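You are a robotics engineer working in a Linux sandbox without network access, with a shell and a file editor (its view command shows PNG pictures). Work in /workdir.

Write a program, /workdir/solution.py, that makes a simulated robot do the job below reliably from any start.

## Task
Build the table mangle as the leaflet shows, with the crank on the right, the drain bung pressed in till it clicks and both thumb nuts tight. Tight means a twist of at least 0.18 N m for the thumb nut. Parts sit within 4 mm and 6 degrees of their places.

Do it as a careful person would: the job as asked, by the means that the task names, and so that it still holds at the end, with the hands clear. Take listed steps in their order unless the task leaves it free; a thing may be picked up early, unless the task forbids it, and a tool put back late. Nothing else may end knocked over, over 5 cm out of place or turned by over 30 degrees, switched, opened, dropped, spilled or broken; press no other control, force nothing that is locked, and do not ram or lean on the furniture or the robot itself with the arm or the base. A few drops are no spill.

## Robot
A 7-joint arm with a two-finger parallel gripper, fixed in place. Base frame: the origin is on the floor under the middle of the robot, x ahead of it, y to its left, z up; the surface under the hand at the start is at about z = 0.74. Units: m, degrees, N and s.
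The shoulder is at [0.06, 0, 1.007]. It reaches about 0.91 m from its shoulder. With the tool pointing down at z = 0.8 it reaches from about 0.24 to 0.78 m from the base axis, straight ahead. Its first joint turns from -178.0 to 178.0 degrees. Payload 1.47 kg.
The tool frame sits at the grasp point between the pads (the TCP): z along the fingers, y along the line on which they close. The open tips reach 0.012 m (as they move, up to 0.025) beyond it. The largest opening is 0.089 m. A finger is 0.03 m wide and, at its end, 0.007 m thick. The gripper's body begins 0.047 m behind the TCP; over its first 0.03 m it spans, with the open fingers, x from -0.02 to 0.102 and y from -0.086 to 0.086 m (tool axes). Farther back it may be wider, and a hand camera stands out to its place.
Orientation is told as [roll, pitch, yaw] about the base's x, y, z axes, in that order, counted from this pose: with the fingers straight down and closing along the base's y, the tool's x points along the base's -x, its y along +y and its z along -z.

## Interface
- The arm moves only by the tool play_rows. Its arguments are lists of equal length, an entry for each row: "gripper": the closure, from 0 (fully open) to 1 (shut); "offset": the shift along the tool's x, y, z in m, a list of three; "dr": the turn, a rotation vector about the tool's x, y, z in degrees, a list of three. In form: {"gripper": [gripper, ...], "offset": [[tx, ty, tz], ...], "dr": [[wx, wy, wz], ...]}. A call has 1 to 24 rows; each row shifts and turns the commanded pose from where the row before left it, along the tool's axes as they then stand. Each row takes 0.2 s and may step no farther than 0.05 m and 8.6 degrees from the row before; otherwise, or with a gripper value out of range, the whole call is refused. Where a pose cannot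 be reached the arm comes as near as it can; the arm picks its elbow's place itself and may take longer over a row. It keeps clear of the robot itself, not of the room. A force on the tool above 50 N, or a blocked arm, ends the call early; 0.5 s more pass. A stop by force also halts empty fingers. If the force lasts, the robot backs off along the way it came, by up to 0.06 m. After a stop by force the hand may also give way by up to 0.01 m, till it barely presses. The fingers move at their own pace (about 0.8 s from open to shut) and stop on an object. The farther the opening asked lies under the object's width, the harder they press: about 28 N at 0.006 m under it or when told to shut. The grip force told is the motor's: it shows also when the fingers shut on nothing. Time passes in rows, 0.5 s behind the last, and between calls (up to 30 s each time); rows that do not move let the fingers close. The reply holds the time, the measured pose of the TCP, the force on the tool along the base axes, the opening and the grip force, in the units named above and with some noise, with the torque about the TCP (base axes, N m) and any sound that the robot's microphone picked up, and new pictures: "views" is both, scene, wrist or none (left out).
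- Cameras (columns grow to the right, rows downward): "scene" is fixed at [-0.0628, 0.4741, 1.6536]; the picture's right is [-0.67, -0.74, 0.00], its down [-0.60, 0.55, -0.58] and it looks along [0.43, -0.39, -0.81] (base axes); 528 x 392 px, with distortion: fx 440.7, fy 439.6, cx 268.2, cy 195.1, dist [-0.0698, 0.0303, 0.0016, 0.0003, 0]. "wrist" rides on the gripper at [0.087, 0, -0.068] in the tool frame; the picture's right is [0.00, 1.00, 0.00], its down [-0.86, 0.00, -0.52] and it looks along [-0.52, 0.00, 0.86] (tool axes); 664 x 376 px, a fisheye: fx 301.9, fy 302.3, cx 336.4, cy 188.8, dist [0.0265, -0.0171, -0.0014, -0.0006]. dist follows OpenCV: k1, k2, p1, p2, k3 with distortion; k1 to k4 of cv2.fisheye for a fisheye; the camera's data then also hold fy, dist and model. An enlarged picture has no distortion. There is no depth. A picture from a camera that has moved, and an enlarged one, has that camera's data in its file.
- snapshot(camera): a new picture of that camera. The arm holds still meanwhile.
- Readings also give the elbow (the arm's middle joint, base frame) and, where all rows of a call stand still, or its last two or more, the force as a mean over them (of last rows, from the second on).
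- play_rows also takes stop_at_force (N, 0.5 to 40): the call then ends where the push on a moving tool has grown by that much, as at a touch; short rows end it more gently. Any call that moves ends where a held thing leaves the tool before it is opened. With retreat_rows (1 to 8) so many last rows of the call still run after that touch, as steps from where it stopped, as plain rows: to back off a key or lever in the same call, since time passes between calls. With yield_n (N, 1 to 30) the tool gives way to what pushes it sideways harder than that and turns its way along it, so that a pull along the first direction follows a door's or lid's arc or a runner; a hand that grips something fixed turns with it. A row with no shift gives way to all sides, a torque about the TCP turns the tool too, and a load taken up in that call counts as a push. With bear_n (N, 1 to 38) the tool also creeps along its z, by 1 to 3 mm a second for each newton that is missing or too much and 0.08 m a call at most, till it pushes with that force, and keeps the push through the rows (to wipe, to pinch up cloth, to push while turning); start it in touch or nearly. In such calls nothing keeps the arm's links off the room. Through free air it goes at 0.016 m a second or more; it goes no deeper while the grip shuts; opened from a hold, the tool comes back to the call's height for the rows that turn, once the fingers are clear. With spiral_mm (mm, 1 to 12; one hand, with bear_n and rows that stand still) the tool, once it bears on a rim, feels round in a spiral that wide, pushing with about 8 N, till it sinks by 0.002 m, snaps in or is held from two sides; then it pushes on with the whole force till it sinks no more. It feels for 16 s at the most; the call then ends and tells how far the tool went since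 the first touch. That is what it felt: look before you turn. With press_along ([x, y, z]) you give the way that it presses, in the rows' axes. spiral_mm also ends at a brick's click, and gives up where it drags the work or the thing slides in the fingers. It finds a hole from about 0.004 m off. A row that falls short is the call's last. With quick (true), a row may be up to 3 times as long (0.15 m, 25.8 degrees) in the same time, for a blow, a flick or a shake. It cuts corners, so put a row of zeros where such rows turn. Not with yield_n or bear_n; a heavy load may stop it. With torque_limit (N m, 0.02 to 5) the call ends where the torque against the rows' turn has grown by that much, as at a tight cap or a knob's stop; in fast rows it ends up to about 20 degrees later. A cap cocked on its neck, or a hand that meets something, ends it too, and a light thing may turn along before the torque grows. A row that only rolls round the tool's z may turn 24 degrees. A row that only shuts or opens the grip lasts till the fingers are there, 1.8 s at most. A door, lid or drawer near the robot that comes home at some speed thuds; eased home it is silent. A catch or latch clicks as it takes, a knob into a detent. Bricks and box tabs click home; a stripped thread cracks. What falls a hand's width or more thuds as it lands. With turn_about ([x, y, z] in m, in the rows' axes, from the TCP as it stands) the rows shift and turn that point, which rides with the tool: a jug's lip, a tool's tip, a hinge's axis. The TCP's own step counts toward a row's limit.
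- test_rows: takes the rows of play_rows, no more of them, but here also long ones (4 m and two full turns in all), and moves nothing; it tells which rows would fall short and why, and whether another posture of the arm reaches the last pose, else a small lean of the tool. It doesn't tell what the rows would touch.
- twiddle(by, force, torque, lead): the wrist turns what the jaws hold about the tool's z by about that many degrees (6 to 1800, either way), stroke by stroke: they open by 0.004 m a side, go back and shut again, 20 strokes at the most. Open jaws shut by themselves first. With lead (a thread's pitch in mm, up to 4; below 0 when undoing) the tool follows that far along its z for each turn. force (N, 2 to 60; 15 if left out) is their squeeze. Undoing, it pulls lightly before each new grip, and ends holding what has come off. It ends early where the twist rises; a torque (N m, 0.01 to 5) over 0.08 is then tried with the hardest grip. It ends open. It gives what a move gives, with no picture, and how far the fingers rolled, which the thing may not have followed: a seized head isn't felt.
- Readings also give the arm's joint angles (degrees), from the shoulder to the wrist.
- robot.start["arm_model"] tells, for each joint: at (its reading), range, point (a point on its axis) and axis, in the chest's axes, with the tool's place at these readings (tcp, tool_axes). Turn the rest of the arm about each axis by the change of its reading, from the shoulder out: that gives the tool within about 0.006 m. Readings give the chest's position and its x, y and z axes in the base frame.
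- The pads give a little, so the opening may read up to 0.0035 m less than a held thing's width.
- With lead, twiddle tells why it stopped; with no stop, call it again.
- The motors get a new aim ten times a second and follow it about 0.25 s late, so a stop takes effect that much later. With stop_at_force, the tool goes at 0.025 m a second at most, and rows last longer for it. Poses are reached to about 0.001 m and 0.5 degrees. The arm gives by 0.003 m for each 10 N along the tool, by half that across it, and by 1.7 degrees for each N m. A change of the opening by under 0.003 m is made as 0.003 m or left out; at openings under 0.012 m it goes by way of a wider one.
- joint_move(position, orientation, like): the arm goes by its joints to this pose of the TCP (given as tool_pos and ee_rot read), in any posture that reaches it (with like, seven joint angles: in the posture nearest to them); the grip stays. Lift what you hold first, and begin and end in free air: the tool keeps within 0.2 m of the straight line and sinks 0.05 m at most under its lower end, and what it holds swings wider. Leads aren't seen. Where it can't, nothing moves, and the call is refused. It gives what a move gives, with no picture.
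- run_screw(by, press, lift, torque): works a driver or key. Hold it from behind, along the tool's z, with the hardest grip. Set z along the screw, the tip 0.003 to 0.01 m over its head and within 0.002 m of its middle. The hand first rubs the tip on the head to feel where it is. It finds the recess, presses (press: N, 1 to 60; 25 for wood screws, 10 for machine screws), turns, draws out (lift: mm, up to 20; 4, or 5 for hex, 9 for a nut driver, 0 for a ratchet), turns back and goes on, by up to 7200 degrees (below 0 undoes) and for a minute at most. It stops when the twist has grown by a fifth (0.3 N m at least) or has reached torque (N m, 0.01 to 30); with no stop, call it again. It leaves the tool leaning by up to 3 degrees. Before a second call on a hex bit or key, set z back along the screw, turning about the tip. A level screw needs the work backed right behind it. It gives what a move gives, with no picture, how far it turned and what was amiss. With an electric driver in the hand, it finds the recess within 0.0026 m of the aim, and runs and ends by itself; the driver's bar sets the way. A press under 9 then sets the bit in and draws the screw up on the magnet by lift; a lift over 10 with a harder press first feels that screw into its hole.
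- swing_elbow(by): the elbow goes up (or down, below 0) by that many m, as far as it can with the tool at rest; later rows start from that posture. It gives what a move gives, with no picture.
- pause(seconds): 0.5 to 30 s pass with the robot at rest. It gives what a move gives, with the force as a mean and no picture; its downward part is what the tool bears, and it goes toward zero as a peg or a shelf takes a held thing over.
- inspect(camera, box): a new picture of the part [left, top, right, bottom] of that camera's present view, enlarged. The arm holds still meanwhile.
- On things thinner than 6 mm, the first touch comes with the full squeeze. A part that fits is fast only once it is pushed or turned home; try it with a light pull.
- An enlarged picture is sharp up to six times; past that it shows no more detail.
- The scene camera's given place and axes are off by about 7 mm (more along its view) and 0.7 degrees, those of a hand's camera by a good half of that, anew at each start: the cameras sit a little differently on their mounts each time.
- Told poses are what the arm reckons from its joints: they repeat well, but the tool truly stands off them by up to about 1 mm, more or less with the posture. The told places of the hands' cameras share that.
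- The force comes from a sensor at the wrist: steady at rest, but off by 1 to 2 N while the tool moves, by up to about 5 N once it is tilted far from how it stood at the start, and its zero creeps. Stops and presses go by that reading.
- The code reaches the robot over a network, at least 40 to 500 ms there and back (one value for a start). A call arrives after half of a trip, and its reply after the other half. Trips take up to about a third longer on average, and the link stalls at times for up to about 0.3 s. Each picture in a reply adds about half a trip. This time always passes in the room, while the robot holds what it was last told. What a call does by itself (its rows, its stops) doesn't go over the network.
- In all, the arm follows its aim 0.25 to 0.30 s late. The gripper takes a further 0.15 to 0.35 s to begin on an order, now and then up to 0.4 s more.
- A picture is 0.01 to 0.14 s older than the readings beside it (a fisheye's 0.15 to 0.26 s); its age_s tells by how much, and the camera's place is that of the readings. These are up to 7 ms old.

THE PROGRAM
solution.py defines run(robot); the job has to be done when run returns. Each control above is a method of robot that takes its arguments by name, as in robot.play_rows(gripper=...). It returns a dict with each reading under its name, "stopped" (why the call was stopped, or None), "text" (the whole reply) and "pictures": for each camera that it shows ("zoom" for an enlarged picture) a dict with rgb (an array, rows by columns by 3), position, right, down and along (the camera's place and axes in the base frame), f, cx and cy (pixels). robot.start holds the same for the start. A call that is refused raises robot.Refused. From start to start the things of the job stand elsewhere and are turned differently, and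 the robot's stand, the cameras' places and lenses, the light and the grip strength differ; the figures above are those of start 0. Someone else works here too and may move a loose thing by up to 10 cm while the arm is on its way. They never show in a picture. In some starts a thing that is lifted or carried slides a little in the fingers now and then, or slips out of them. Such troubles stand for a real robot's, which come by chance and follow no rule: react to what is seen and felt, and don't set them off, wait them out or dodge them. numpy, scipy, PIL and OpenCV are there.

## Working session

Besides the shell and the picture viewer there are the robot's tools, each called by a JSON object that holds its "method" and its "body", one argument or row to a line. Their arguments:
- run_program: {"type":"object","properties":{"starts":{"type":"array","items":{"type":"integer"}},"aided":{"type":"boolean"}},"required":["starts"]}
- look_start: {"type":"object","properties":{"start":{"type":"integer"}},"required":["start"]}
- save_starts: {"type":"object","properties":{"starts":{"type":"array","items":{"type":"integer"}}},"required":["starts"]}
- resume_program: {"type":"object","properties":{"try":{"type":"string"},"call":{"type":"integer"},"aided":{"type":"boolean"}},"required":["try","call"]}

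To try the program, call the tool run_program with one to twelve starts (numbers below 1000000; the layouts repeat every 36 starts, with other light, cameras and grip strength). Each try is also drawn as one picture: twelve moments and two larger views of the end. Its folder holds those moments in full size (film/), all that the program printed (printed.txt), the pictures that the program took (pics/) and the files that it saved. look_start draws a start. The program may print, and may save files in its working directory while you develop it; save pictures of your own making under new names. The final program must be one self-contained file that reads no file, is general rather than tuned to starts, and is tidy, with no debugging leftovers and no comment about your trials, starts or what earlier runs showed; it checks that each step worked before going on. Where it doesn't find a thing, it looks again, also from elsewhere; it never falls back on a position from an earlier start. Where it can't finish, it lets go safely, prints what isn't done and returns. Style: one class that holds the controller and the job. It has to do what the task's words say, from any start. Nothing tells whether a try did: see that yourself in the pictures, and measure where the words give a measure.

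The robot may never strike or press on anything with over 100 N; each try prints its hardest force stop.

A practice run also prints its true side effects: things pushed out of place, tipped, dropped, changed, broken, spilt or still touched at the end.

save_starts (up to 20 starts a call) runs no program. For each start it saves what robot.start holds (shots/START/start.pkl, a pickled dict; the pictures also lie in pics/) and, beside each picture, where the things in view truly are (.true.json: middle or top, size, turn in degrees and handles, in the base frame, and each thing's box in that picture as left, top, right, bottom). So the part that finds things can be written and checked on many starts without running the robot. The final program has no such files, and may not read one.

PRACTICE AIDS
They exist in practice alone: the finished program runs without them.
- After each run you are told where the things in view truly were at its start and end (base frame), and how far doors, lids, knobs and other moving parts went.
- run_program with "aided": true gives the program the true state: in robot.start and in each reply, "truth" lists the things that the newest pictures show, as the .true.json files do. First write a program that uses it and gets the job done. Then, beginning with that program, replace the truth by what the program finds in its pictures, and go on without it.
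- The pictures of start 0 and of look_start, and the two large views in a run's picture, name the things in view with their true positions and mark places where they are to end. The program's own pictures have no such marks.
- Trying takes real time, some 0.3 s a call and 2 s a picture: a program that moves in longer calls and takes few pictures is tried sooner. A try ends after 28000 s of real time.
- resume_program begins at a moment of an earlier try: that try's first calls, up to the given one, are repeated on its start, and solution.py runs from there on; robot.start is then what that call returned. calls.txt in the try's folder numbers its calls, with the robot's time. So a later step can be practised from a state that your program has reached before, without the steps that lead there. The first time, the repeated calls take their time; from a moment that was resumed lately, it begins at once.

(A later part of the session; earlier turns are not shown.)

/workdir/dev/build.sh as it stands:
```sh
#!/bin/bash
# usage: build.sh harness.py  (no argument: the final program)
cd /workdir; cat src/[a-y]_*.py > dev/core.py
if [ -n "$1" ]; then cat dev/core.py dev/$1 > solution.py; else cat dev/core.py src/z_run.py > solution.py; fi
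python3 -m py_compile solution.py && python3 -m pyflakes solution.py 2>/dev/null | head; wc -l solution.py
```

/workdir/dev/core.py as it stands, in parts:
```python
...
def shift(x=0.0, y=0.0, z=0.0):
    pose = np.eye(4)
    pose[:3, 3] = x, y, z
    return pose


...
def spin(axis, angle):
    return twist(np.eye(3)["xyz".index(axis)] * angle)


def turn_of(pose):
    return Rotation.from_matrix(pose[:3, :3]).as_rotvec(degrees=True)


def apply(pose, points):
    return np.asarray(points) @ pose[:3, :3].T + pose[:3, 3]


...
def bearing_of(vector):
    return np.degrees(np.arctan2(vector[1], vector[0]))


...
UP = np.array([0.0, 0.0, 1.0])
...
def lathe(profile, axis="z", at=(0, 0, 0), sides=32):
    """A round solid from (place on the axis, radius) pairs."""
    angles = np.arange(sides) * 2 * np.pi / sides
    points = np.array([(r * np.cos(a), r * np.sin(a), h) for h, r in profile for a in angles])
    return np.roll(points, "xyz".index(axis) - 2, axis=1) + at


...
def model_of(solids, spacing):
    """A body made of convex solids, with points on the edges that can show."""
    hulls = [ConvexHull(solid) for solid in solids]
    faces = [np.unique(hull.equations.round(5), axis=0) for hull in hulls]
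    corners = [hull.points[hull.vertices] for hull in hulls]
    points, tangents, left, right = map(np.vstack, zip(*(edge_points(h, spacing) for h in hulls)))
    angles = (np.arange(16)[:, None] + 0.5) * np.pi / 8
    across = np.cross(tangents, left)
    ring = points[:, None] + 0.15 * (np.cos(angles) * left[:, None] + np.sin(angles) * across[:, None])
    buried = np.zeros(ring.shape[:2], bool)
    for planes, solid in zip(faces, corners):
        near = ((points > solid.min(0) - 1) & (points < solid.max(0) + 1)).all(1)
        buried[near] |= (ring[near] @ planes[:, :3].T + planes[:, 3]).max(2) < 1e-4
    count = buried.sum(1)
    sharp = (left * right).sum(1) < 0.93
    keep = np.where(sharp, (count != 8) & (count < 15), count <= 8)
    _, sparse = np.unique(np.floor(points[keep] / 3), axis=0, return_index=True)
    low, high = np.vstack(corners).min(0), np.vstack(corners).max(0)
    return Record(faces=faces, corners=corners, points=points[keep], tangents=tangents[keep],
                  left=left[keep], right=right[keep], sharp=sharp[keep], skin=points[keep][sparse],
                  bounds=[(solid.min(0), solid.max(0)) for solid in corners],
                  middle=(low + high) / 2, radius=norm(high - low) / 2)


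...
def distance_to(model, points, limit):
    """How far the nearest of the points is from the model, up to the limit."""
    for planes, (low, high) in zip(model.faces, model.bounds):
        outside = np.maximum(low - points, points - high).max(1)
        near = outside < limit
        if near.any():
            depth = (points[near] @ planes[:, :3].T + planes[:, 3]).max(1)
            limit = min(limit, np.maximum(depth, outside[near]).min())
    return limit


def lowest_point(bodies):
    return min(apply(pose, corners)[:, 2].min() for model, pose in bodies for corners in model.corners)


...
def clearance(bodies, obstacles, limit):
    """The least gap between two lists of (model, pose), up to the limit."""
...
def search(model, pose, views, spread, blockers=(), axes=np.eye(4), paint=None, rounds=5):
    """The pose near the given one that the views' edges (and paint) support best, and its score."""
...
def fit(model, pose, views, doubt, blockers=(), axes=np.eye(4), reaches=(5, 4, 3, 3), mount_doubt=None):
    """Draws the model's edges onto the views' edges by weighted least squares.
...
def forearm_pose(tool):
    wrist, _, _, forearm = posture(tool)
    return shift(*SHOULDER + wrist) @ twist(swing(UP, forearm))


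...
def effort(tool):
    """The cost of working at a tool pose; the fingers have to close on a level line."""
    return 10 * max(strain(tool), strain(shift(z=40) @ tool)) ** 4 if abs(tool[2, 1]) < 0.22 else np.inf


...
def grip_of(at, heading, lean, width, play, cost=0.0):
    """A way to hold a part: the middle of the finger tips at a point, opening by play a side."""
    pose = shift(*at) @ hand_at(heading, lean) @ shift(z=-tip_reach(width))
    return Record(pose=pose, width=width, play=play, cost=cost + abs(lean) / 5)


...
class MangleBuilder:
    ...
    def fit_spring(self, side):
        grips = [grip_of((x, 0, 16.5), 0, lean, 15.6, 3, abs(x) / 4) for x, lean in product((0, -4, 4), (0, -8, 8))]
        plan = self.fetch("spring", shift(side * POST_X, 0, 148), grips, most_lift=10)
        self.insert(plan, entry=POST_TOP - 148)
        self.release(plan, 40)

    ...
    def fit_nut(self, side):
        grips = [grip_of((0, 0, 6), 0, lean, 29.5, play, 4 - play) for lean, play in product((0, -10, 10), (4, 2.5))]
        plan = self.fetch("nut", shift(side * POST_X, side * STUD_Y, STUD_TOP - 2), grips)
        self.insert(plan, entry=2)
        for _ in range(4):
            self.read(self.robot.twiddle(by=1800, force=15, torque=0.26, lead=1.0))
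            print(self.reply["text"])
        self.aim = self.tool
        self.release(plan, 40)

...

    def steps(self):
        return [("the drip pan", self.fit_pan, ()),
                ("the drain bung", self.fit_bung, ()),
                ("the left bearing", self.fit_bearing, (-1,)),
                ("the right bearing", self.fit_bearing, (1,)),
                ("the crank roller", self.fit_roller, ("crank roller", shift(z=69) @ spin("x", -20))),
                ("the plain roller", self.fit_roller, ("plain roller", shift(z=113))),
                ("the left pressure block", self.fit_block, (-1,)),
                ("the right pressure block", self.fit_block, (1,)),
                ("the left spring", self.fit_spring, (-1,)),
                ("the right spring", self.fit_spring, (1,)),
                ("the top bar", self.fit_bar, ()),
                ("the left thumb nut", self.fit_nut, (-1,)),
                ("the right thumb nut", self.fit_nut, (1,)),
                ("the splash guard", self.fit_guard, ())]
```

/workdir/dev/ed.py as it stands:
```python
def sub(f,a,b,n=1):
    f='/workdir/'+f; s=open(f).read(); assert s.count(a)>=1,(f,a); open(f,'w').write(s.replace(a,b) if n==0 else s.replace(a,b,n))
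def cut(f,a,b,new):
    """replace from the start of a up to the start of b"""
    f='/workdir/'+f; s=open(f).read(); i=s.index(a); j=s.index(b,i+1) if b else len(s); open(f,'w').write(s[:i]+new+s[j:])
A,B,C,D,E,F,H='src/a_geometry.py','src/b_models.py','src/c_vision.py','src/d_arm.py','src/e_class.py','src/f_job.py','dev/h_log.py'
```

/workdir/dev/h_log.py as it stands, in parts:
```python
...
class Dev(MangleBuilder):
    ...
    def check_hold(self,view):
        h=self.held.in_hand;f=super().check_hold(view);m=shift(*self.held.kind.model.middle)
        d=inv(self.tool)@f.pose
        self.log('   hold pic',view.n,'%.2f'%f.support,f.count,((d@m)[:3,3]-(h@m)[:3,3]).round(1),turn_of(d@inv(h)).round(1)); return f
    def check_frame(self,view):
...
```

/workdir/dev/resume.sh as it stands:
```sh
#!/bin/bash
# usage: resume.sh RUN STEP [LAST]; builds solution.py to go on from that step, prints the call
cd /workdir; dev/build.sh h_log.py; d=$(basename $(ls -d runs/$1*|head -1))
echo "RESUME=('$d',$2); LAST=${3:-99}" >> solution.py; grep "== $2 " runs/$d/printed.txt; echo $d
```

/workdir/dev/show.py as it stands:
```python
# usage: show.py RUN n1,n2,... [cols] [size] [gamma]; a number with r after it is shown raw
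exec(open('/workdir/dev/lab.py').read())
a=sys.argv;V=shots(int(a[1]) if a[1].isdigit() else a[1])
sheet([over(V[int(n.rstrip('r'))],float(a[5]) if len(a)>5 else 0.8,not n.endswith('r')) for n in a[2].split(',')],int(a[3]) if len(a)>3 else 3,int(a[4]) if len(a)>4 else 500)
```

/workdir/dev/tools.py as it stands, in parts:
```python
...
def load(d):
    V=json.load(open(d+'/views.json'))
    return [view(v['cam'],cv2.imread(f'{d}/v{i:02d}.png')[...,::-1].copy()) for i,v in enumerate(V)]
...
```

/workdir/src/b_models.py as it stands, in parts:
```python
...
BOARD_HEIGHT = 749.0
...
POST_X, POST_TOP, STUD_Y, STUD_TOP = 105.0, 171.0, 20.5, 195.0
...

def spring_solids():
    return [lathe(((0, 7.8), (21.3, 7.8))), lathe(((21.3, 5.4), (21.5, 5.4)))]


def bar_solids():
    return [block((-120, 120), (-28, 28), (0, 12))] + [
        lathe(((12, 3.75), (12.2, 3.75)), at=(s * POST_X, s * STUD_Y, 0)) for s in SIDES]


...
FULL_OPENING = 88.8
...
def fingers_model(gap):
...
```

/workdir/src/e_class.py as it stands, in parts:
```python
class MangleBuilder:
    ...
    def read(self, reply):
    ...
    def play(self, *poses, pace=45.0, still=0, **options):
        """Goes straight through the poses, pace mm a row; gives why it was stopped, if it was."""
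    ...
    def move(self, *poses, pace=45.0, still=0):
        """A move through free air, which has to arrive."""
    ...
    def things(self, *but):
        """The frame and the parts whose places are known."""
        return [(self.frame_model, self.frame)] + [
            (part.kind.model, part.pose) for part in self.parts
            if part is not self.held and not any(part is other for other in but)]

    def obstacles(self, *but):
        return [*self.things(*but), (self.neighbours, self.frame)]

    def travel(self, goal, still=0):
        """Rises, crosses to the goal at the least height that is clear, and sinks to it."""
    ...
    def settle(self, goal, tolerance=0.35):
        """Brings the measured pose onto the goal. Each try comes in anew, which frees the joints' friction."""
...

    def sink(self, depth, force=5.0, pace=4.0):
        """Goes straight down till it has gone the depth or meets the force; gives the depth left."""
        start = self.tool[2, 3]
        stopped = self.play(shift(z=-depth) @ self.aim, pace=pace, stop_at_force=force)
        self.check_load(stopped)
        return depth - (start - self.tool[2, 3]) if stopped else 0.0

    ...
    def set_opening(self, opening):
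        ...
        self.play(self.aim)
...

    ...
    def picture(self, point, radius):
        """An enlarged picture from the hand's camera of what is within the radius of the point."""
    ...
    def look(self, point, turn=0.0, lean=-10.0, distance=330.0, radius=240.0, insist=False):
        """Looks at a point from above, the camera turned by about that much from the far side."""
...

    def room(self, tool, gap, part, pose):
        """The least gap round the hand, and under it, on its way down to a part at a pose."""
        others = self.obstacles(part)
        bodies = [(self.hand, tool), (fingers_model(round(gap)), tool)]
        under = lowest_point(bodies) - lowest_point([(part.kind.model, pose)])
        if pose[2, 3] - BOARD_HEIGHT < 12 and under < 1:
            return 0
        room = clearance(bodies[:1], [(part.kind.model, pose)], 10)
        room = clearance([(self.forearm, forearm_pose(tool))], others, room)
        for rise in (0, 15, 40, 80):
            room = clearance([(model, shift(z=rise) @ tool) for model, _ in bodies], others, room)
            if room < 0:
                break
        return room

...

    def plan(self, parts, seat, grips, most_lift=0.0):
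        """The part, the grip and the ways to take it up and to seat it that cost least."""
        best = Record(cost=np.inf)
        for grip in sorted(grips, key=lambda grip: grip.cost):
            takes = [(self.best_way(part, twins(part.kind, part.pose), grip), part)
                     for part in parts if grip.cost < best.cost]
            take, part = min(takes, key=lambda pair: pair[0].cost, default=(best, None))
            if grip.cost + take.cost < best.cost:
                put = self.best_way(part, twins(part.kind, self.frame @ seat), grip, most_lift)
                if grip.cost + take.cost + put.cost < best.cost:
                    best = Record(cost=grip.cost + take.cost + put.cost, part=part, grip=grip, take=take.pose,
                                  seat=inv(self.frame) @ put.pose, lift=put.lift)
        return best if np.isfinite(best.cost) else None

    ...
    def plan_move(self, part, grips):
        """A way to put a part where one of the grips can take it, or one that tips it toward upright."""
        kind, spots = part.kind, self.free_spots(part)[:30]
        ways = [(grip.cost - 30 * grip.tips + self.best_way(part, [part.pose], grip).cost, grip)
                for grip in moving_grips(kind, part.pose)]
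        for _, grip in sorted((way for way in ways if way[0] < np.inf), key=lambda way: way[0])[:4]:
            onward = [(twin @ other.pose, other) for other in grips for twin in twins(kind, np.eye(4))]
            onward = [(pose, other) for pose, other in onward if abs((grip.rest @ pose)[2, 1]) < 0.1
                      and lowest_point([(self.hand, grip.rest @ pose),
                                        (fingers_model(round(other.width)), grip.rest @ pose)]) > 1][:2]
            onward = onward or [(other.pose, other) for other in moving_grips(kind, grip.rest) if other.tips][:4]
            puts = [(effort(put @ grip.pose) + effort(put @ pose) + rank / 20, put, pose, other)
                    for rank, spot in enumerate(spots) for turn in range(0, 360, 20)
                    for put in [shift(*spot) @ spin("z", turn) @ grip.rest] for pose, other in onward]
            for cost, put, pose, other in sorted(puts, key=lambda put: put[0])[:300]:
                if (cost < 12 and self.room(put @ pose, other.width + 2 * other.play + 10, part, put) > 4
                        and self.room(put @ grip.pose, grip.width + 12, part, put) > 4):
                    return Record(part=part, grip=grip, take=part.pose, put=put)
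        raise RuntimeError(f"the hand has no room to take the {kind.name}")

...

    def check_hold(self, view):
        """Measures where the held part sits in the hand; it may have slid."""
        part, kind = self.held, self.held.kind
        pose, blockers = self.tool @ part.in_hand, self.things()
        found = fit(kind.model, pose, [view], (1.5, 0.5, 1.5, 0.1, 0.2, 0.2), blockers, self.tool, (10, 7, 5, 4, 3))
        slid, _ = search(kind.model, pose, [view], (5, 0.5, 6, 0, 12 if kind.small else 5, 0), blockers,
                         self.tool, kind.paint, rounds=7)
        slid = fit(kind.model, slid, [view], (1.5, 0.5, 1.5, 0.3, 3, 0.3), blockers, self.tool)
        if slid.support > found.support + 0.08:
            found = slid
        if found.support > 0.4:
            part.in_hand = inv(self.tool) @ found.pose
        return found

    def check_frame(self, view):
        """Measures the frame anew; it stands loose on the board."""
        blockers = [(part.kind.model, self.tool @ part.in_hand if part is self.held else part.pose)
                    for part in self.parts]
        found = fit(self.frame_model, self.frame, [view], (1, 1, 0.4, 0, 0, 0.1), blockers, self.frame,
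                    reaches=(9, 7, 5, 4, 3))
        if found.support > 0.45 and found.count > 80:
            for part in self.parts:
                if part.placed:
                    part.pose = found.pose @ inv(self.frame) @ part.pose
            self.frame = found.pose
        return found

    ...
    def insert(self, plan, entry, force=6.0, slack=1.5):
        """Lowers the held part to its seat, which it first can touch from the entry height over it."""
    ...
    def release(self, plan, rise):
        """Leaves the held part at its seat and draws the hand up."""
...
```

```bash
cd /workdir && python3 - <<'X'
exec(open('/workdir/dev/ed.py').read())
cut(B,'def spring_solids','def bar_solids','''def spring_solids():
    bend = [(1.3 * np.cos(a), 6.4 + 1.3 * np.sin(a)) for a in np.radians(range(0, 91, 18))]
    return [lathe([(2.2 - h, r) for h, r in bend] + [(19.6 + h, r) for h, r in bend] + [(0, 1)][:0])]


'''.replace(" + [(0, 1)][:0]",""))
cut(E,'    def check_hold','    def check_frame','''    def check_hold(self, view):
        """Measures where the held part sits in the hand; it may have slid down or swung."""
        part, kind = self.held, self.held.kind
        pose, blockers = self.tool @ part.in_hand, self.things()
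        axes = spin("z", bearing_of(self.tool[:3, 1]) - 90)
        found = fit(kind.model, pose, [view], (0.05, 0.5, 1, 0.1, 0.1, 0.2), blockers, axes, (10, 7, 5, 4, 3))
        loose = kind.name != "spring"
        slid, _ = search(kind.model, pose, [view], (4 * loose, 0.5, 8, 0, (12 if kind.small else 5) * loose, 0),
                         blockers, axes, kind.paint, rounds=7)
        slid = fit(kind.model, slid, [view], (loose, 0.5, 1.5, 0.3, 3 * loose, 0.3), blockers, axes)
        self.slid = slid, found
        if slid.support > found.support + 0.15:
            found = slid
        if found.support > 0.35:
            part.in_hand = inv(self.tool) @ found.pose
        return found

''')
cut(E,'    def room(','    def plan(','''    def room(self, tool, gaps, part, pose):
        """The least gap round the hand, at these openings, on its way down to a part at a pose."""
        others = self.obstacles(part)
        models = [self.hand, *(fingers_model(round(min(gap, FULL_OPENING))) for gap in gaps)]
        under = lowest_point([(model, tool) for model in models]) - lowest_point([(part.kind.model, pose)])
        if pose[2, 3] - BOARD_HEIGHT < 12 and under < 1:
            return 0
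        room = clearance([(self.hand, tool)], [(part.kind.model, pose)], 10)
        room = clearance([(self.forearm, forearm_pose(tool))], others, room)
        for rise in (0, 15, 40, 80):
            room = clearance([(model, shift(z=rise) @ tool) for model in models], others, room)
            if room < 0:
                break
        return room

    def best_way(self, part, poses, grip, most_lift=0.0):
        """Of these equal poses of a part, the one where the hand holds it with the least trouble.

        The part may stay up to most_lift above the pose if the hand has no room lower down.
        """
        best, gaps = Record(cost=np.inf), (grip.width - 1, grip.width + 2 * grip.play)
        for toil, pose in sorted(((effort(pose @ grip.pose), pose) for pose in poses), key=lambda pair: pair[0]):
            if toil > 12 or toil + 1.5 > best.cost:
                break
            for lift in np.linspace(most_lift, 0, 1 + int(3 * most_lift ** 0.4)):
                raised = shift(z=lift) @ pose
                room = self.room(raised @ grip.pose, gaps, part, raised)
                if room < min(2, 0.8 + most_lift / 40):
                    break
                cost = toil + 4 * lift / max(most_lift, 1) + 8 / room
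                if cost < best.cost:
                    best = Record(cost=cost, pose=pose, lift=lift)
        return best

''')
sub(E,"other.width + 2 * other.play + 10, part, put)","(other.width, other.width + 16), part, put)")
sub(E,"grip.width + 12, part, put)","(grip.width, grip.width + 12), part, put)")
sub(A,'''    for planes, (low, high) in zip(model.faces, model.bounds):
''','''    points = points[(abs(points - model.middle) < model.half + limit).all(1)] if limit > 0 else points
    for planes, (low, high) in zip(model.faces, model.bounds) if len(points) else ():
''')
sub(A,"middle=(low + high) / 2, radius","middle=(low + high) / 2, half=(high - low) / 2, radius")
sub(F,"grip_of((x, 0, 16.5), 0, lean, 15.6, 3, abs(x) / 4) for x, lean in product((0, -4, 4), (0, -8, 8))","grip_of((x, 0, 16.5), 0, lean, 15.6, 3, abs(x) / 4) for x, lean in product((0, -5, 5), (0, -8, 8))")
sub(H,"turn_of(d@inv(h)).round(1)); return f","turn_of(d@inv(h)).round(1),'alt %.2f/%.2f'%(self.slid[1].support,self.slid[0].support),((inv(self.tool)@self.slid[0].pose@m)[:3,3]-(h@m)[:3,3]).round(1),turn_of(inv(self.tool)@self.slid[0].pose@inv(h)).round(0)); return f")
X
cat > dev/t5.py <<'E'
exec(open('/workdir/dev/lab.py').read())
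class R: start=pickle.load(open('/workdir/shots/0/start.pkl','rb'))
class Stop(Exception): pass
class B(MangleBuilder):
    def fetch(s,name,seat,grips,most_lift=0):
        t=time.time();p=s.plan(s.loose(s.kinds[name]),seat,grips,most_lift)
        print(name,'%.1fs'%(time.time()-t),p and (p.cost,p.lift,turn_of(p.seat).round(),turn_of(p.grip.pose).round(),p.grip.pose[:3,3]))
        p.part.pose=s.frame@p.seat;p.part.placed=True
        raise Stop
b=B(R); S=pickle.load(open('/workdir/runs/016_start0/state_2.pkl','rb'))
b.parts=[Record(**dict(p,kind=b.kinds[p['kind']])) for p in S.pop('parts')]; b.__dict__.update(S)
for name,step,args in b.steps()[2:]:
    try: step(*args)
    except Stop: pass
E
python3 dev/t5.py; cat dev/t4.py
```

```text
bearing 1.4s (np.float64(7.508284329011028), np.float64(51.2), array([0., 0., 0.]), array([127., 127.,   0.]), array([-3.04095220e-15,  6.00000000e+00,  4.08312591e+01]))
bearing 0.4s (np.float64(15.067049285266176), np.float64(64.0), array([0., 0., 0.]), array([116., 116., -21.]), array([-1.15517382e-15,  8.49279080e+00,  3.93337509e+01]))
crank roller 0.1s (np.float64(1.6810777627821127), np.float64(0.0), array([-20.,  -0.,  -0.]), array([-160.,   -0.,   -0.]), array([-26.        ,  -4.52810378,  12.4408629 ]))
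plain roller 0.1s (np.float64(1.6), np.float64(0.0), array([0., 0., 0.]), array([180.,   0.,   0.]), array([-2.60000000e+01,  2.84599218e-15,  1.32392898e+01]))
block 0.4s (np.float64(3.4671459128375557), np.float64(0.0), array([0., 0., 0.]), array([127., 127.,   0.]), array([-3.04095220e-15,  6.75227029e-31,  3.88312591e+01]))
block 0.7s (np.float64(8.757819569514224), np.float64(0.0), array([0., 0., 0.]), array([127., 127.,   0.]), array([-3.04095220e-15,  6.75227029e-31,  3.88312591e+01]))
spring 2.6s (np.float64(7.100567510622777), np.float64(10.0), array([ 0.,  0., 90.]), array([180.,   0.,   0.]), array([0.00000000e+00, 3.06144329e-15, 4.14985816e+01]))
spring 2.5s (np.float64(7.2555661148163395), np.float64(10.0), array([ 0.,  0., 90.]), array([180.,   0.,   0.]), array([0.00000000e+00, 3.06144329e-15, 4.14985816e+01]))
bar 0.0s (np.float64(1.6), np.float64(0.0), array([0., 0., 0.]), array([180.,   0.,   0.]), array([0.00000000e+00, 2.60977708e-15, 2.33104470e+01]))
nut 0.1s (np.float64(1.6206162216014643), np.float64(0.0), array([ 0.,  0., 15.]), array([180.,   0.,   0.]), array([0.00000000e+00, 3.01360895e-15, 3.06079845e+01]))
nut 0.1s (np.float64(2.1838079873819978), np.float64(0.0), array([0., 0., 0.]), array([180.,   0.,   0.]), array([0.00000000e+00, 3.01360895e-15, 3.06079845e+01]))
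guard 0.1s None
from lab import *
K=kit();FM=model_of(frame_solids(),2)
def turns_for(kind,rest,turn):
    if not kind.small: return [turn,turn+180] if kind.period==360 else [turn]
    if abs(rest[2,2])>0.9: return range(0,kind.period or 1,30)
    return range(0,360,30)
def detect(views,F):
    grid=apply(F,np.dstack([*np.meshgrid(np.arange(-399,400,3.),np.arange(-144,187,3.)),np.zeros((111,267))]))
    out=[];bl=[(FM,F)]
    for name in ('bar','pan','plain roller','crank roller','guard','block','nut','bearing','bung','spring'):
        kind=K[name];got=0
        rests=kind.rests[:2] if kind.name in('bung','crank roller') else kind.rests[:1]
        mid=apply(rests[0],kind.model.middle)[2]
        for spot,turn in paint_spots(views,kind,rests[0],grid+[0,0,mid],bl,kind.count+(5 if kind.small else 1)):
            vs=sorted(views,key=lambda v:-unhidden(v,spot+block((-9,9),(-9,9),[0]),bl).sum()+norm(project(v,spot)/v.size-0.5))[:3]
            G=[]
            for rest in rests:
                for t in turns_for(kind,rest,turn):
                    ax=spin('z',bearing_of(F[:3,0])+t);T=shift(spot[0],spot[1],F[2,3]+kind.slack[0]/2)@ax@rest
                    sp=(7,7,0,0,0,18) if kind.small else (35 if 'crank' in kind.name else 15,15,kind.slack[0]/2,*kind.slack[1:],7)
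                    G.append((*search(kind.model,T,vs,sp,bl,ax,kind.paint,rounds=3 if kind.small else 7),ax))
            R=[]
            for T,sc,ax in sorted(G,key=lambda g:-g[1])[:2]:
                T,sc=search(kind.model,T,vs,(2,2,0,0,0,5) if kind.small else (4,3,kind.slack[0]/2,*np.array(kind.slack[1:])/2,1),bl,ax,kind.paint,rounds=3)
                R.append((fit(kind.model,T,vs,(3,3,0.3+kind.slack[0],*kind.slack[1:],5),bl,ax,reaches=(7,5,4,3,3)),sc))
            r,sc=max(R,key=lambda r:r[0].support)
            out.append((kind,r.pose,sc,r.support))
            if r.support>0.68 and kind.name!='spring' or r.support>0.7:
                bl.append((kind.model,r.pose));got+=1
                if got==kind.count: break
    return out
if __name__=='__main__':
  for n,d in runs():
    S,V=survey(d);V=V[:9]if '011' in d else V[:8];V=V[:-3]+V[-1:]+[V[-3]];t=time.time();out=detect(V,S['frame']);tr=truth(n);line=[];hit=set()
    for kind,T,sc,su in out:
        c=apply(T,kind.model.middle);m=[(norm(x['c']-c),i) for i,x in enumerate(tr) if x['name']==kind.name];e,i=min(m)
        if e<8: hit.add(i)
        line.append(f"{'' if e<8 else '!'}{kind.name[:3]} {sc:.2f}/{su:.2f}"+(f" e{e:.0f}" if 2.5<e<30 else ''))
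    print(n,round(time.time()-t),'MISS',[x['name'] for i,x in enumerate(tr) if i not in hit],' '.join(line))
    if n in(9,33): sheet([draw(V[i],[(k.model,T) for k,T,sc,su in out if su>0.5],[(FM,S['frame'])]) for i in (5,-1,-2)],3,path=f'/tmp/c{n}.png',flip=True)Traceback (most recent call last):
  File "/workdir/dev/t5.py", line 13, in <module>
    try: step(*args)
         ~~~~^^^^^^^
  File "<string>", line 1270, in fit_guard
  File "/workdir/dev/t5.py", line 8, in fetch
    p.part.pose=s.frame@p.seat;p.part.placed=True
                        ^^^^^^
AttributeError: 'NoneType' object has no attribute 'seat'
```

```bash
cd /workdir && python3 - <<'X'
exec(open('/workdir/dev/ed.py').read())
sub(F,"grips, most_lift=10)","grips, most_lift=7.7)")
cut(F,"        self.insert(plan, entry=2)","    def steps",'''        self.insert(plan, entry=2, force=4, slack=3)
        for by in (360, 720, 1080, 1800, 1800):
            self.read(self.robot.twiddle(by=by, force=15, torque=0.26, lead=1.0))
            print(self.reply["text"].replace("\\n", " / ") if by == 360 else self.reply["text"].split("\\n")[-2:], self.reply["stopped"], self.F(self.tool), self.force, self.reply["time"])
            self.picture(apply(self.frame, [side * POST_X, side * STUD_Y, 195]), 40)
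            if self.reply["stopped"]:
                break
        self.aim = self.tool
        self.release(plan, 40)

    def fit_guard(self):
        """Comes in from behind and leaning back, since the top bar is in the hand's way."""
        grips = [grip_of((x, 0, 50), 0, lean, 5, 3, abs(x) / 15) for x, lean in product((0, 25, -25), (0, -10, 10))]
        plan = self.fetch("guard", shift(0, 85, 46) @ spin("x", -10), grips)
        part, behind = plan.part, plan.seat
        self.travel(self.frame @ behind @ inv(part.in_hand), still=3)
        self.move(self.frame @ shift(0, -27, -2) @ behind @ inv(part.in_hand), pace=10, still=3)
        view = self.picture(apply(self.tool @ part.in_hand, [0, 0, 10]), 120)
        self.check_hold(view)
        self.check_frame(view)
        self.settle(self.frame @ shift(0, -27.1, -3) @ behind @ inv(part.in_hand))
        self.sink(11, 4, 1.5, self.frame[:3, :3] @ [0, -0.06, -1])
        self.picture(apply(self.tool @ part.in_hand, [0, 0, 10]), 120)
        self.held = None
        self.set_opening(11)
        self.move(shift(*self.frame[:3, :3] @ [0, 2, 10]) @ self.aim, shift(*self.frame[:3, :3] @ [0, 25, 30]) @ self.aim, pace=8)
        part.pose, part.placed = self.frame @ shift(0, 58, 13), True
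        self.look(apply(self.frame, [0, 58, 40]), 0, 10, 300, 130)

''')
sub(E,'''    def sink(self, depth, force=5.0, pace=4.0):''','''    def sink(self, depth, force=5.0, pace=4.0, way=-UP):''')
sub(E,"self.play(shift(z=-depth) @ self.aim, pace=pace","self.play(shift(*depth * way) @ self.aim, pace=pace")
X
dev/resume.sh 017 8
```

```text
1376 solution.py
  449 == 8 the left spring call 238 real 112
017_start0
```

{"method": "resume_program", "body": {
  "try": "017_start0",
  "call": 238
}}

```text
start 0: the program ran to its end; ended at 1011 s after 149 calls; force stops 0; side effects: wr guard is still touched; wr bar is still touched; picture: runs/018_start0/film.png
truly, at the start (base frame, m): drip pan middle [0.33, 0.32, 0.759], turned -90.0 degrees; crank roller middle [0.319, -0.222, 0.771], turned 0.0 degrees; plain roller middle [0.45, 0.3, 0.776], turned -7.0 degrees; bronze bearing middle [0.425, -0.15, 0.762], turned -90.0 degrees; pressure block middle [0.522, -0.268, 0.765], turned 176.0 degrees; pressure spring middle [0.516, -0.139, 0.76], turned 144.0 degrees; bronze bearing middle [0.435, -0.227, 0.762], turned 41.0 degrees; pressure block middle [0.397, -0.294, 0.765], turned 174.0 degrees; pressure spring middle [0.385, -0.229, 0.76], turned 107.0 degrees; top bar middle [0.53, 0.305, 0.763], turned -90.0 degrees; splash guard middle [0.565, -0.24, 0.779], turned -90.0 degrees; thumb nut middle [0.514, -0.201, 0.757], turned 12.0 degrees; thumb nut middle [0.495, -0.33, 0.757], turned -90.0 degrees; drain bung middle [0.3, 0.092, 0.757], turned 50.0 degrees; mangle leaflet middle [0.675, 0.03, 0.883], turned -90.0 degrees; mangle frame middle [0.414, 0.03, 0.846], turned -90.0 degrees
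truly, at the end (base frame, m): drip pan middle [0.41, 0.031, 0.773], turned -90.0 degrees; crank roller middle [0.422, 0.002, 0.81], turned 0.0 degrees; plain roller middle [0.41, 0.03, 0.862], turned -180.0 degrees; bronze bearing middle [0.409, -0.076, 0.812], turned -90.0 degrees; pressure block middle [0.409, -0.075, 0.889], turned -90.0 degrees; pressure spring middle [0.407, -0.075, 0.908], turned -132.0 degrees; bronze bearing middle [0.41, 0.135, 0.812], turned 90.0 degrees; pressure block middle [0.409, 0.134, 0.889], turned -90.0 degrees; top bar middle [0.409, 0.029, 0.926], turned 90.0 degrees; splash guard middle [0.473, 0.028, 0.822], turned -89.0 degrees; thumb nut middle [0.429, -0.075, 0.94], turned -106.0 degrees; thumb nut middle [0.388, 0.135, 0.94], turned -82.0 degrees; drain bung middle [0.382, -0.024, 0.776], turned 41.0 degrees; mangle frame middle [0.413, 0.03, 0.847], turned -90.0 degrees; mangle board middle [0.43, 0.03, 0.751], turned -90.0 degrees; mangle leaflet middle [0.675, 0.03, 0.883], turned -90.0 degrees
.7 -0.4] J [-12, 19, -13, 121, 6, 40, 14]
  786    hold pic 19 0.54 276 [ 0.  -0.7 -0.2] [-0. -0.  0.] alt 0.54/0.56 [ 0.8 -0.7 -0.9] [-0.  1.  0.]
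  786    frame 0.89 246 [0.2 -0.0 -0.1 | 0.0 0.0 -0.0]
  796    settle [ 0.3  0.8 -0.1] 9
  797    sink 7.6 left 0.0 F [1.4 0.8 0.5] [105.4 20.3 190.4 | -0.2 -0.2 0.1]
time: 824.4 / tool_pos: [0.4309, -0.0752, 0.9692] / ee_rot: [0.3, 0.1, 89.7] / ft_force: [0.5, 0.5, 0.8] / mean force: [0.61, 0.5, 0.15] / torque: [-0.06, 0.06, -0.02] / finger_gap: 0.0444 / grip_force: 0.0 / joint angles: [-11.5, -17.3, 0.1, 134.2, -0.1, 63.3, 79.0] / elbow: [0.0239, 0.0071, 1.3018] / chest position: [0.0001, -0.0, 1.0072] / chest axes: [[1.0, 0.0, 0.0], [0.0, 1.0, 0.0], [0.0, 0.0, 1.0]] / fingers rolled: 360.0 / strokes: 3 None [103.9 20.2 220.1 | 179.7 -0.4 0.2] [0.61 0.5  0.15] 824.4
['fingers rolled: 720.0', 'strokes: 5'] None [103.8 20.4 218.6 | 178.9 -0.6 -0.3] [-0.02  0.28  0.97] 874.9
['fingers rolled: 980.0', 'strokes: 6'] None [104.8 20.4 215.6 | 135.6 -115.9 0.1] [ 0.27 -0.22  0.97] 937.8
['strokes: 4', 'stopped: the twist at the wrist rose to the torque asked for'] the twist at the wrist rose to the torque asked for [104.7 20.4 214.8 | 119.3 134.2 -2.3] [-0.09  0.12  0.73] 971.7
  975 == 13 the splash guard call 364 real 1208
  978   plan cost 1.6 lift 0.0 take [269.1 161.3 0.3 | 5.7 0.7 0.1] grip [0.0 0.0 74.7 | 180.0 0.0 0.0] 0.0s
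  993    sink 16.7 left 0.0 F [0.1 0.3 0.2] 
  997   picked pic 25 moved [-0.9 -0.2 0.7 | -0.0 -0.2 0.0] gap 5.3 F [-0.2  0.5 -0.3] J [-6, 22, -22, 110, 16, 45, 53]
 1002    hold pic 26 0.57 316 [ 0.  -1.3  0.4] [-0.  -0.1  0.7] alt 0.57/0.68 [ 0.2 -1.9  6.7] [0. 1. 0.]
 1002    frame 0.72 313 [0.1 0.5 -0.0 | 0.0 0.0 0.0]
 1011 TROUBLE the arm fell short
Traceback (most recent call last):
  File "solution.py", line 1369, in run
    try: step(*args); break
         ~~~~^^^^^^^
  File "solution.py", line 1281, in fit_guard
    self.settle(self.frame @ shift(0, -27.1, -3) @ behind @ inv(part.in_hand))
    ~~~~~~~~~~~^^^^^^^^^^^^^^^^^^^^^^^^^^^^^^^^^^^^^^^^^^^^^^^^^^^^^^^^^^^^^^^
  File "solution.py", line 1326, in settle
    t=self.reply['time'];super().settle(goal,*a)
                         ~~~~~~~~~~~~~~^^^^^^^^^
  File "solution.py", line 798, in settle
    self.move(aside @ aim, aside @ aim, aim, still=2)
    ~~~~~~~~~^^^^^^^^^^^^^^^^^^^^^^^^^^^^^^^^^^^^^^^^
  File "solution.py", line 753, in move
    raise RuntimeError(stopped or "the arm fell short")
RuntimeError: the arm fell short
```

```bash
cd /workdir && head -48 runs/018_start0/printed.txt | cut -c1-200 | grep -v "^time"; python3 dev/show.py 18 8,9,12,14,19,23r,25,26,26r 3 520 0.7
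```

```text
  449 == 8 the left spring call 238 real 0
  452   plan cost 11.5 lift 7.7 take [259.3 -25.0 -0.4 | 0.0 0.0 -20.1] grip [0.0 0.0 41.5 | 180.0 0.0 0.0] 2.6s
  470    sink 8.4 left 0.0 F [0.2 0.5 0.4] 
  474   picked pic 2 moved [-0.3 -0.2 -0.0 | 0.0 0.0 -0.1] gap 15.6 F [0.7 0.3 0. ] J [-16, 2, -19, 142, 1, 36, 74]
  478    hold pic 3 0.69 121 [-0.  -0.1  0.1] [ 0. -0. -0.] alt 0.69/0.69 [-0. -0. -0.] [ 0. -0. -0.]
  478    frame 0.92 160 [0.0 -0.2 -0.1 | 0.0 0.0 0.0]
  488    settle [ 0.6 -0.5  0.1] 9
  490    sink 18.2 left 0.0 F [0.2 0.3 0.4] [-105.1 0.2 155.1 | 0.2 0.0 74.8]
  493 == 9 the right spring call 264 real 57
  496   plan cost 11.6 lift 7.7 take [169.0 106.0 -0.3 | 0.0 0.0 -1.5] grip [0.0 0.0 41.5 | 180.0 0.0 0.0] 2.3s
  506    sink 8.5 left 0.0 F [0.5 0.5 0.4] 
  509   picked pic 5 moved [-0.3 0.0 -0.4 | 0.0 0.0 -1.3] gap 15.1 F [0.3 0.6 0.5] J [6, 15, -23, 126, 9, 41, 69]
  513    hold pic 6 0.71 89 [ 0.   0.6 -1. ] [ 0.3  0.  -0. ] alt 0.41/0.71 [ 0.   0.6 -1. ] [ 0.  0. -0.]
  513    frame 0.90 267 [0.1 -0.1 -0.0 | 0.0 0.0 -0.0]
  523    sink 18.7 left 0.0 F [0.6 0.5 0.2] [105.2 0.2 155.2 | -0.1 0.2 74.9]
  527 == 10 the top bar call 284 real 107
  531   plan cost 1.6 lift 0.0 take [-275.4 120.4 8.8 | 0.1 -0.8 -180.0] grip [0.0 0.0 23.3 | 180.0 0.0 0.0] 0.0s
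  543    sink 14.7 left 0.0 F [0.5 0.4 0.5] 
  547   picked pic 8 moved [-0.5 -0.1 -0.3 | -0.3 -0.2 0.0] gap 55.9 F [ 0.6  0.2 -0.7] J [29, 28, 4, 106, -2, 46, -56]
  554    hold pic 9 0.97 248 [ 0.  -0.7  0.2] [ 0. -0.  0.] alt 0.97/0.98 [ 1.8 -0.7  0. ] [ 0. -0.  0.]
  554    frame 0.00 0 [0.0 0.0 0.0 | 0.0 0.0 0.0]
  565    sink 29.0 left 2.3 F [1.1 3.4 0.4] [-0.5 0.1 170.8 | 0.2 0.0 0.0]
  568 == 11 the left thumb nut call 308 real 171
  572   plan cost 1.6 lift 0.0 take [360.2 85.4 -0.1 | 0.0 0.0 -9.7] grip [0.0 0.0 30.6 | 180.0 0.0 0.0] 0.1s
  579    sink 14.6 left 0.0 F [0.6 0.1 0.6] 
  583   picked pic 11 moved [0.1 -0.5 0.2 | 0.0 0.0 -5.7] gap 28.8 F [0.6 0.4 0.1] J [-4, 32, -37, 108, 25, 48, 51]
  588    hold pic 12 0.55 255 [-0.  -0.5  0. ] [ 0. -0. -0.] alt 0.55/0.57 [-1.1 -0.5  1. ] [ 0. -1. -0.]
  588    frame 0.81 21 [-0.1 0.5 0.0 | 0.0 0.0 -0.0]
  594    sink 7.7 left 0.0 F [ 0.9  0.8 -0.2] [-105.1 -20.5 189.9 | 0.1 0.0 14.9]
['fingers rolled: 720.0', 'strokes: 5'] None [-105.3 -20.8 216.3 | -178.2 -23.8 1.8] [0.37 0.45 0.44] 674.4
['fingers rolled: 980.0', 'strokes: 6'] None [-105.4 -21.5 213.3 | -151.4 97.2 0.8] [0.29 0.44 0.48] 739.6
['strokes: 3', 'stopped: the twist at the wrist rose to the torque asked for'] the twist at the wrist rose to the torque asked for [-105.7 -21.1 213.1 | -167.7 -64.4 0.2] [0.16 0.43 0.58] 764.0
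  768 == 12 the right thumb nut call 334 real 681
  771   plan cost 2.2 lift 0.0 take [230.9 104.3 -0.1 | 0.0 0.0 48.1] grip [0.0 0.0 30.6 | 180.0 0.0 0.0] 0.1s
  777    settle [-0.7 -0.3  0.3] 3
  779    sink 13.9 left 0.0 F [0.4 0.3 0.5] 
  782   picked pic 18 moved [-0.2 -0.2 0.1 | 0.0 0.0 -0.5] gap 29.5 F [ 0.6  0.7 -0.4] J [-12, 19, -13, 121, 6, 40, 14]
  786    hold pic 19 0.54 276 [ 0.  -0.7 -0.2] [-0. -0.  0.] alt 0.54/0.56 [ 0.8 -0.7 -0.9] [-0.  1.  0.]
  786    frame 0.89 246 [0.2 -0.0 -0.1 | 0.0 0.0 -0.0]
  796    settle [ 0.3  0.8 -0.1] 9
  797    sink 7.6 left 0.0 F [1.4 0.8 0.5] [105.4 20.3 190.4 | -0.2 -0.2 0.1]
['fingers rolled: 720.0', 'strokes: 5'] None [103.8 20.4 218.6 | 178.9 -0.6 -0.3] [-0.02  0.28  0.97] 874.9
['fingers rolled: 980.0', 'strokes: 6'] None [104.8 20.4 215.6 | 135.6 -115.9 0.1] [ 0.27 -0.22  0.97] 937.8
['strokes: 4', 'stopped: the twist at the wrist rose to the torque asked for'] the twist at the wrist rose to the torque asked for [104.7 20.4 214.8 | 119.3 134.2 -2.3] [-0.09  0.12  0.73] 971.7
  975 == 13 the splash guard call 364 real 1208
  978   plan cost 1.6 lift 0.0 take [269.1 161.3 0.3 | 5.7 0.7 0.1] grip [0.0 0.0 74.7 | 180.0 0.0 0.0] 0.0s
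```

View /tmp/a.png

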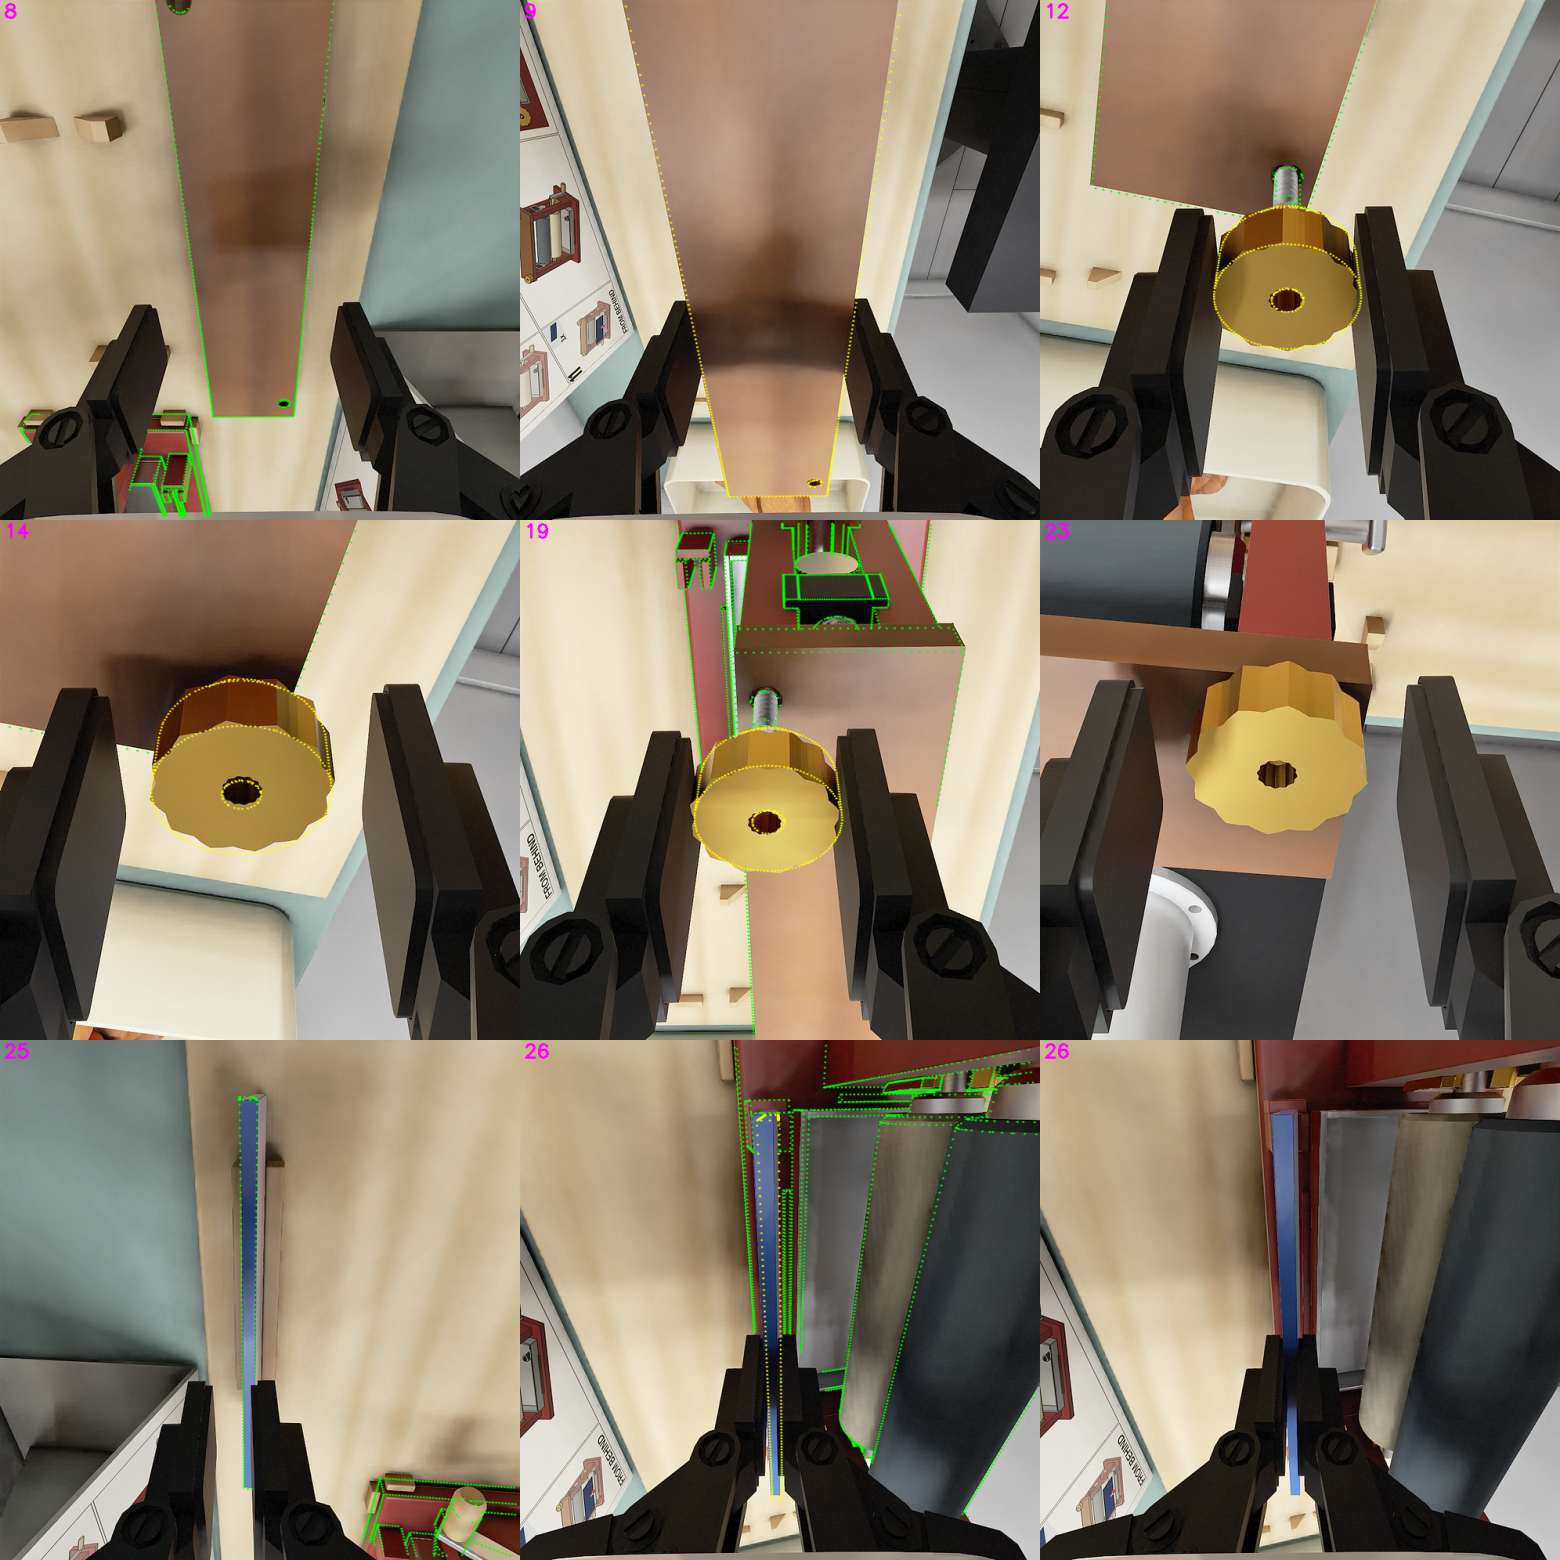

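```bash
cd /workdir
for d in runs/002_start1 runs/004_start0 runs/005_start0; do echo $d; ls $d/pics | grep png | tr '\n' ' '; echo; done
```

```text
runs/002_start1
000_scene.png 000_wrist.png 
runs/004_start0
000_scene.png 000_wrist.png 001_wrist.png 002_wrist.png 003_zoom.png 004_zoom.png 005_zoom.png 006_wrist.png 008_zoom.png 009_zoom.png 010_zoom.png 011_wrist.png 012_zoom.png 013_zoom.png 014_zoom.png 
runs/005_start0
000_scene.png 000_wrist.png 001_wrist.png 002_wrist.png 003_zoom.png 004_zoom.png 005_zoom.png 006_zoom.png 
```

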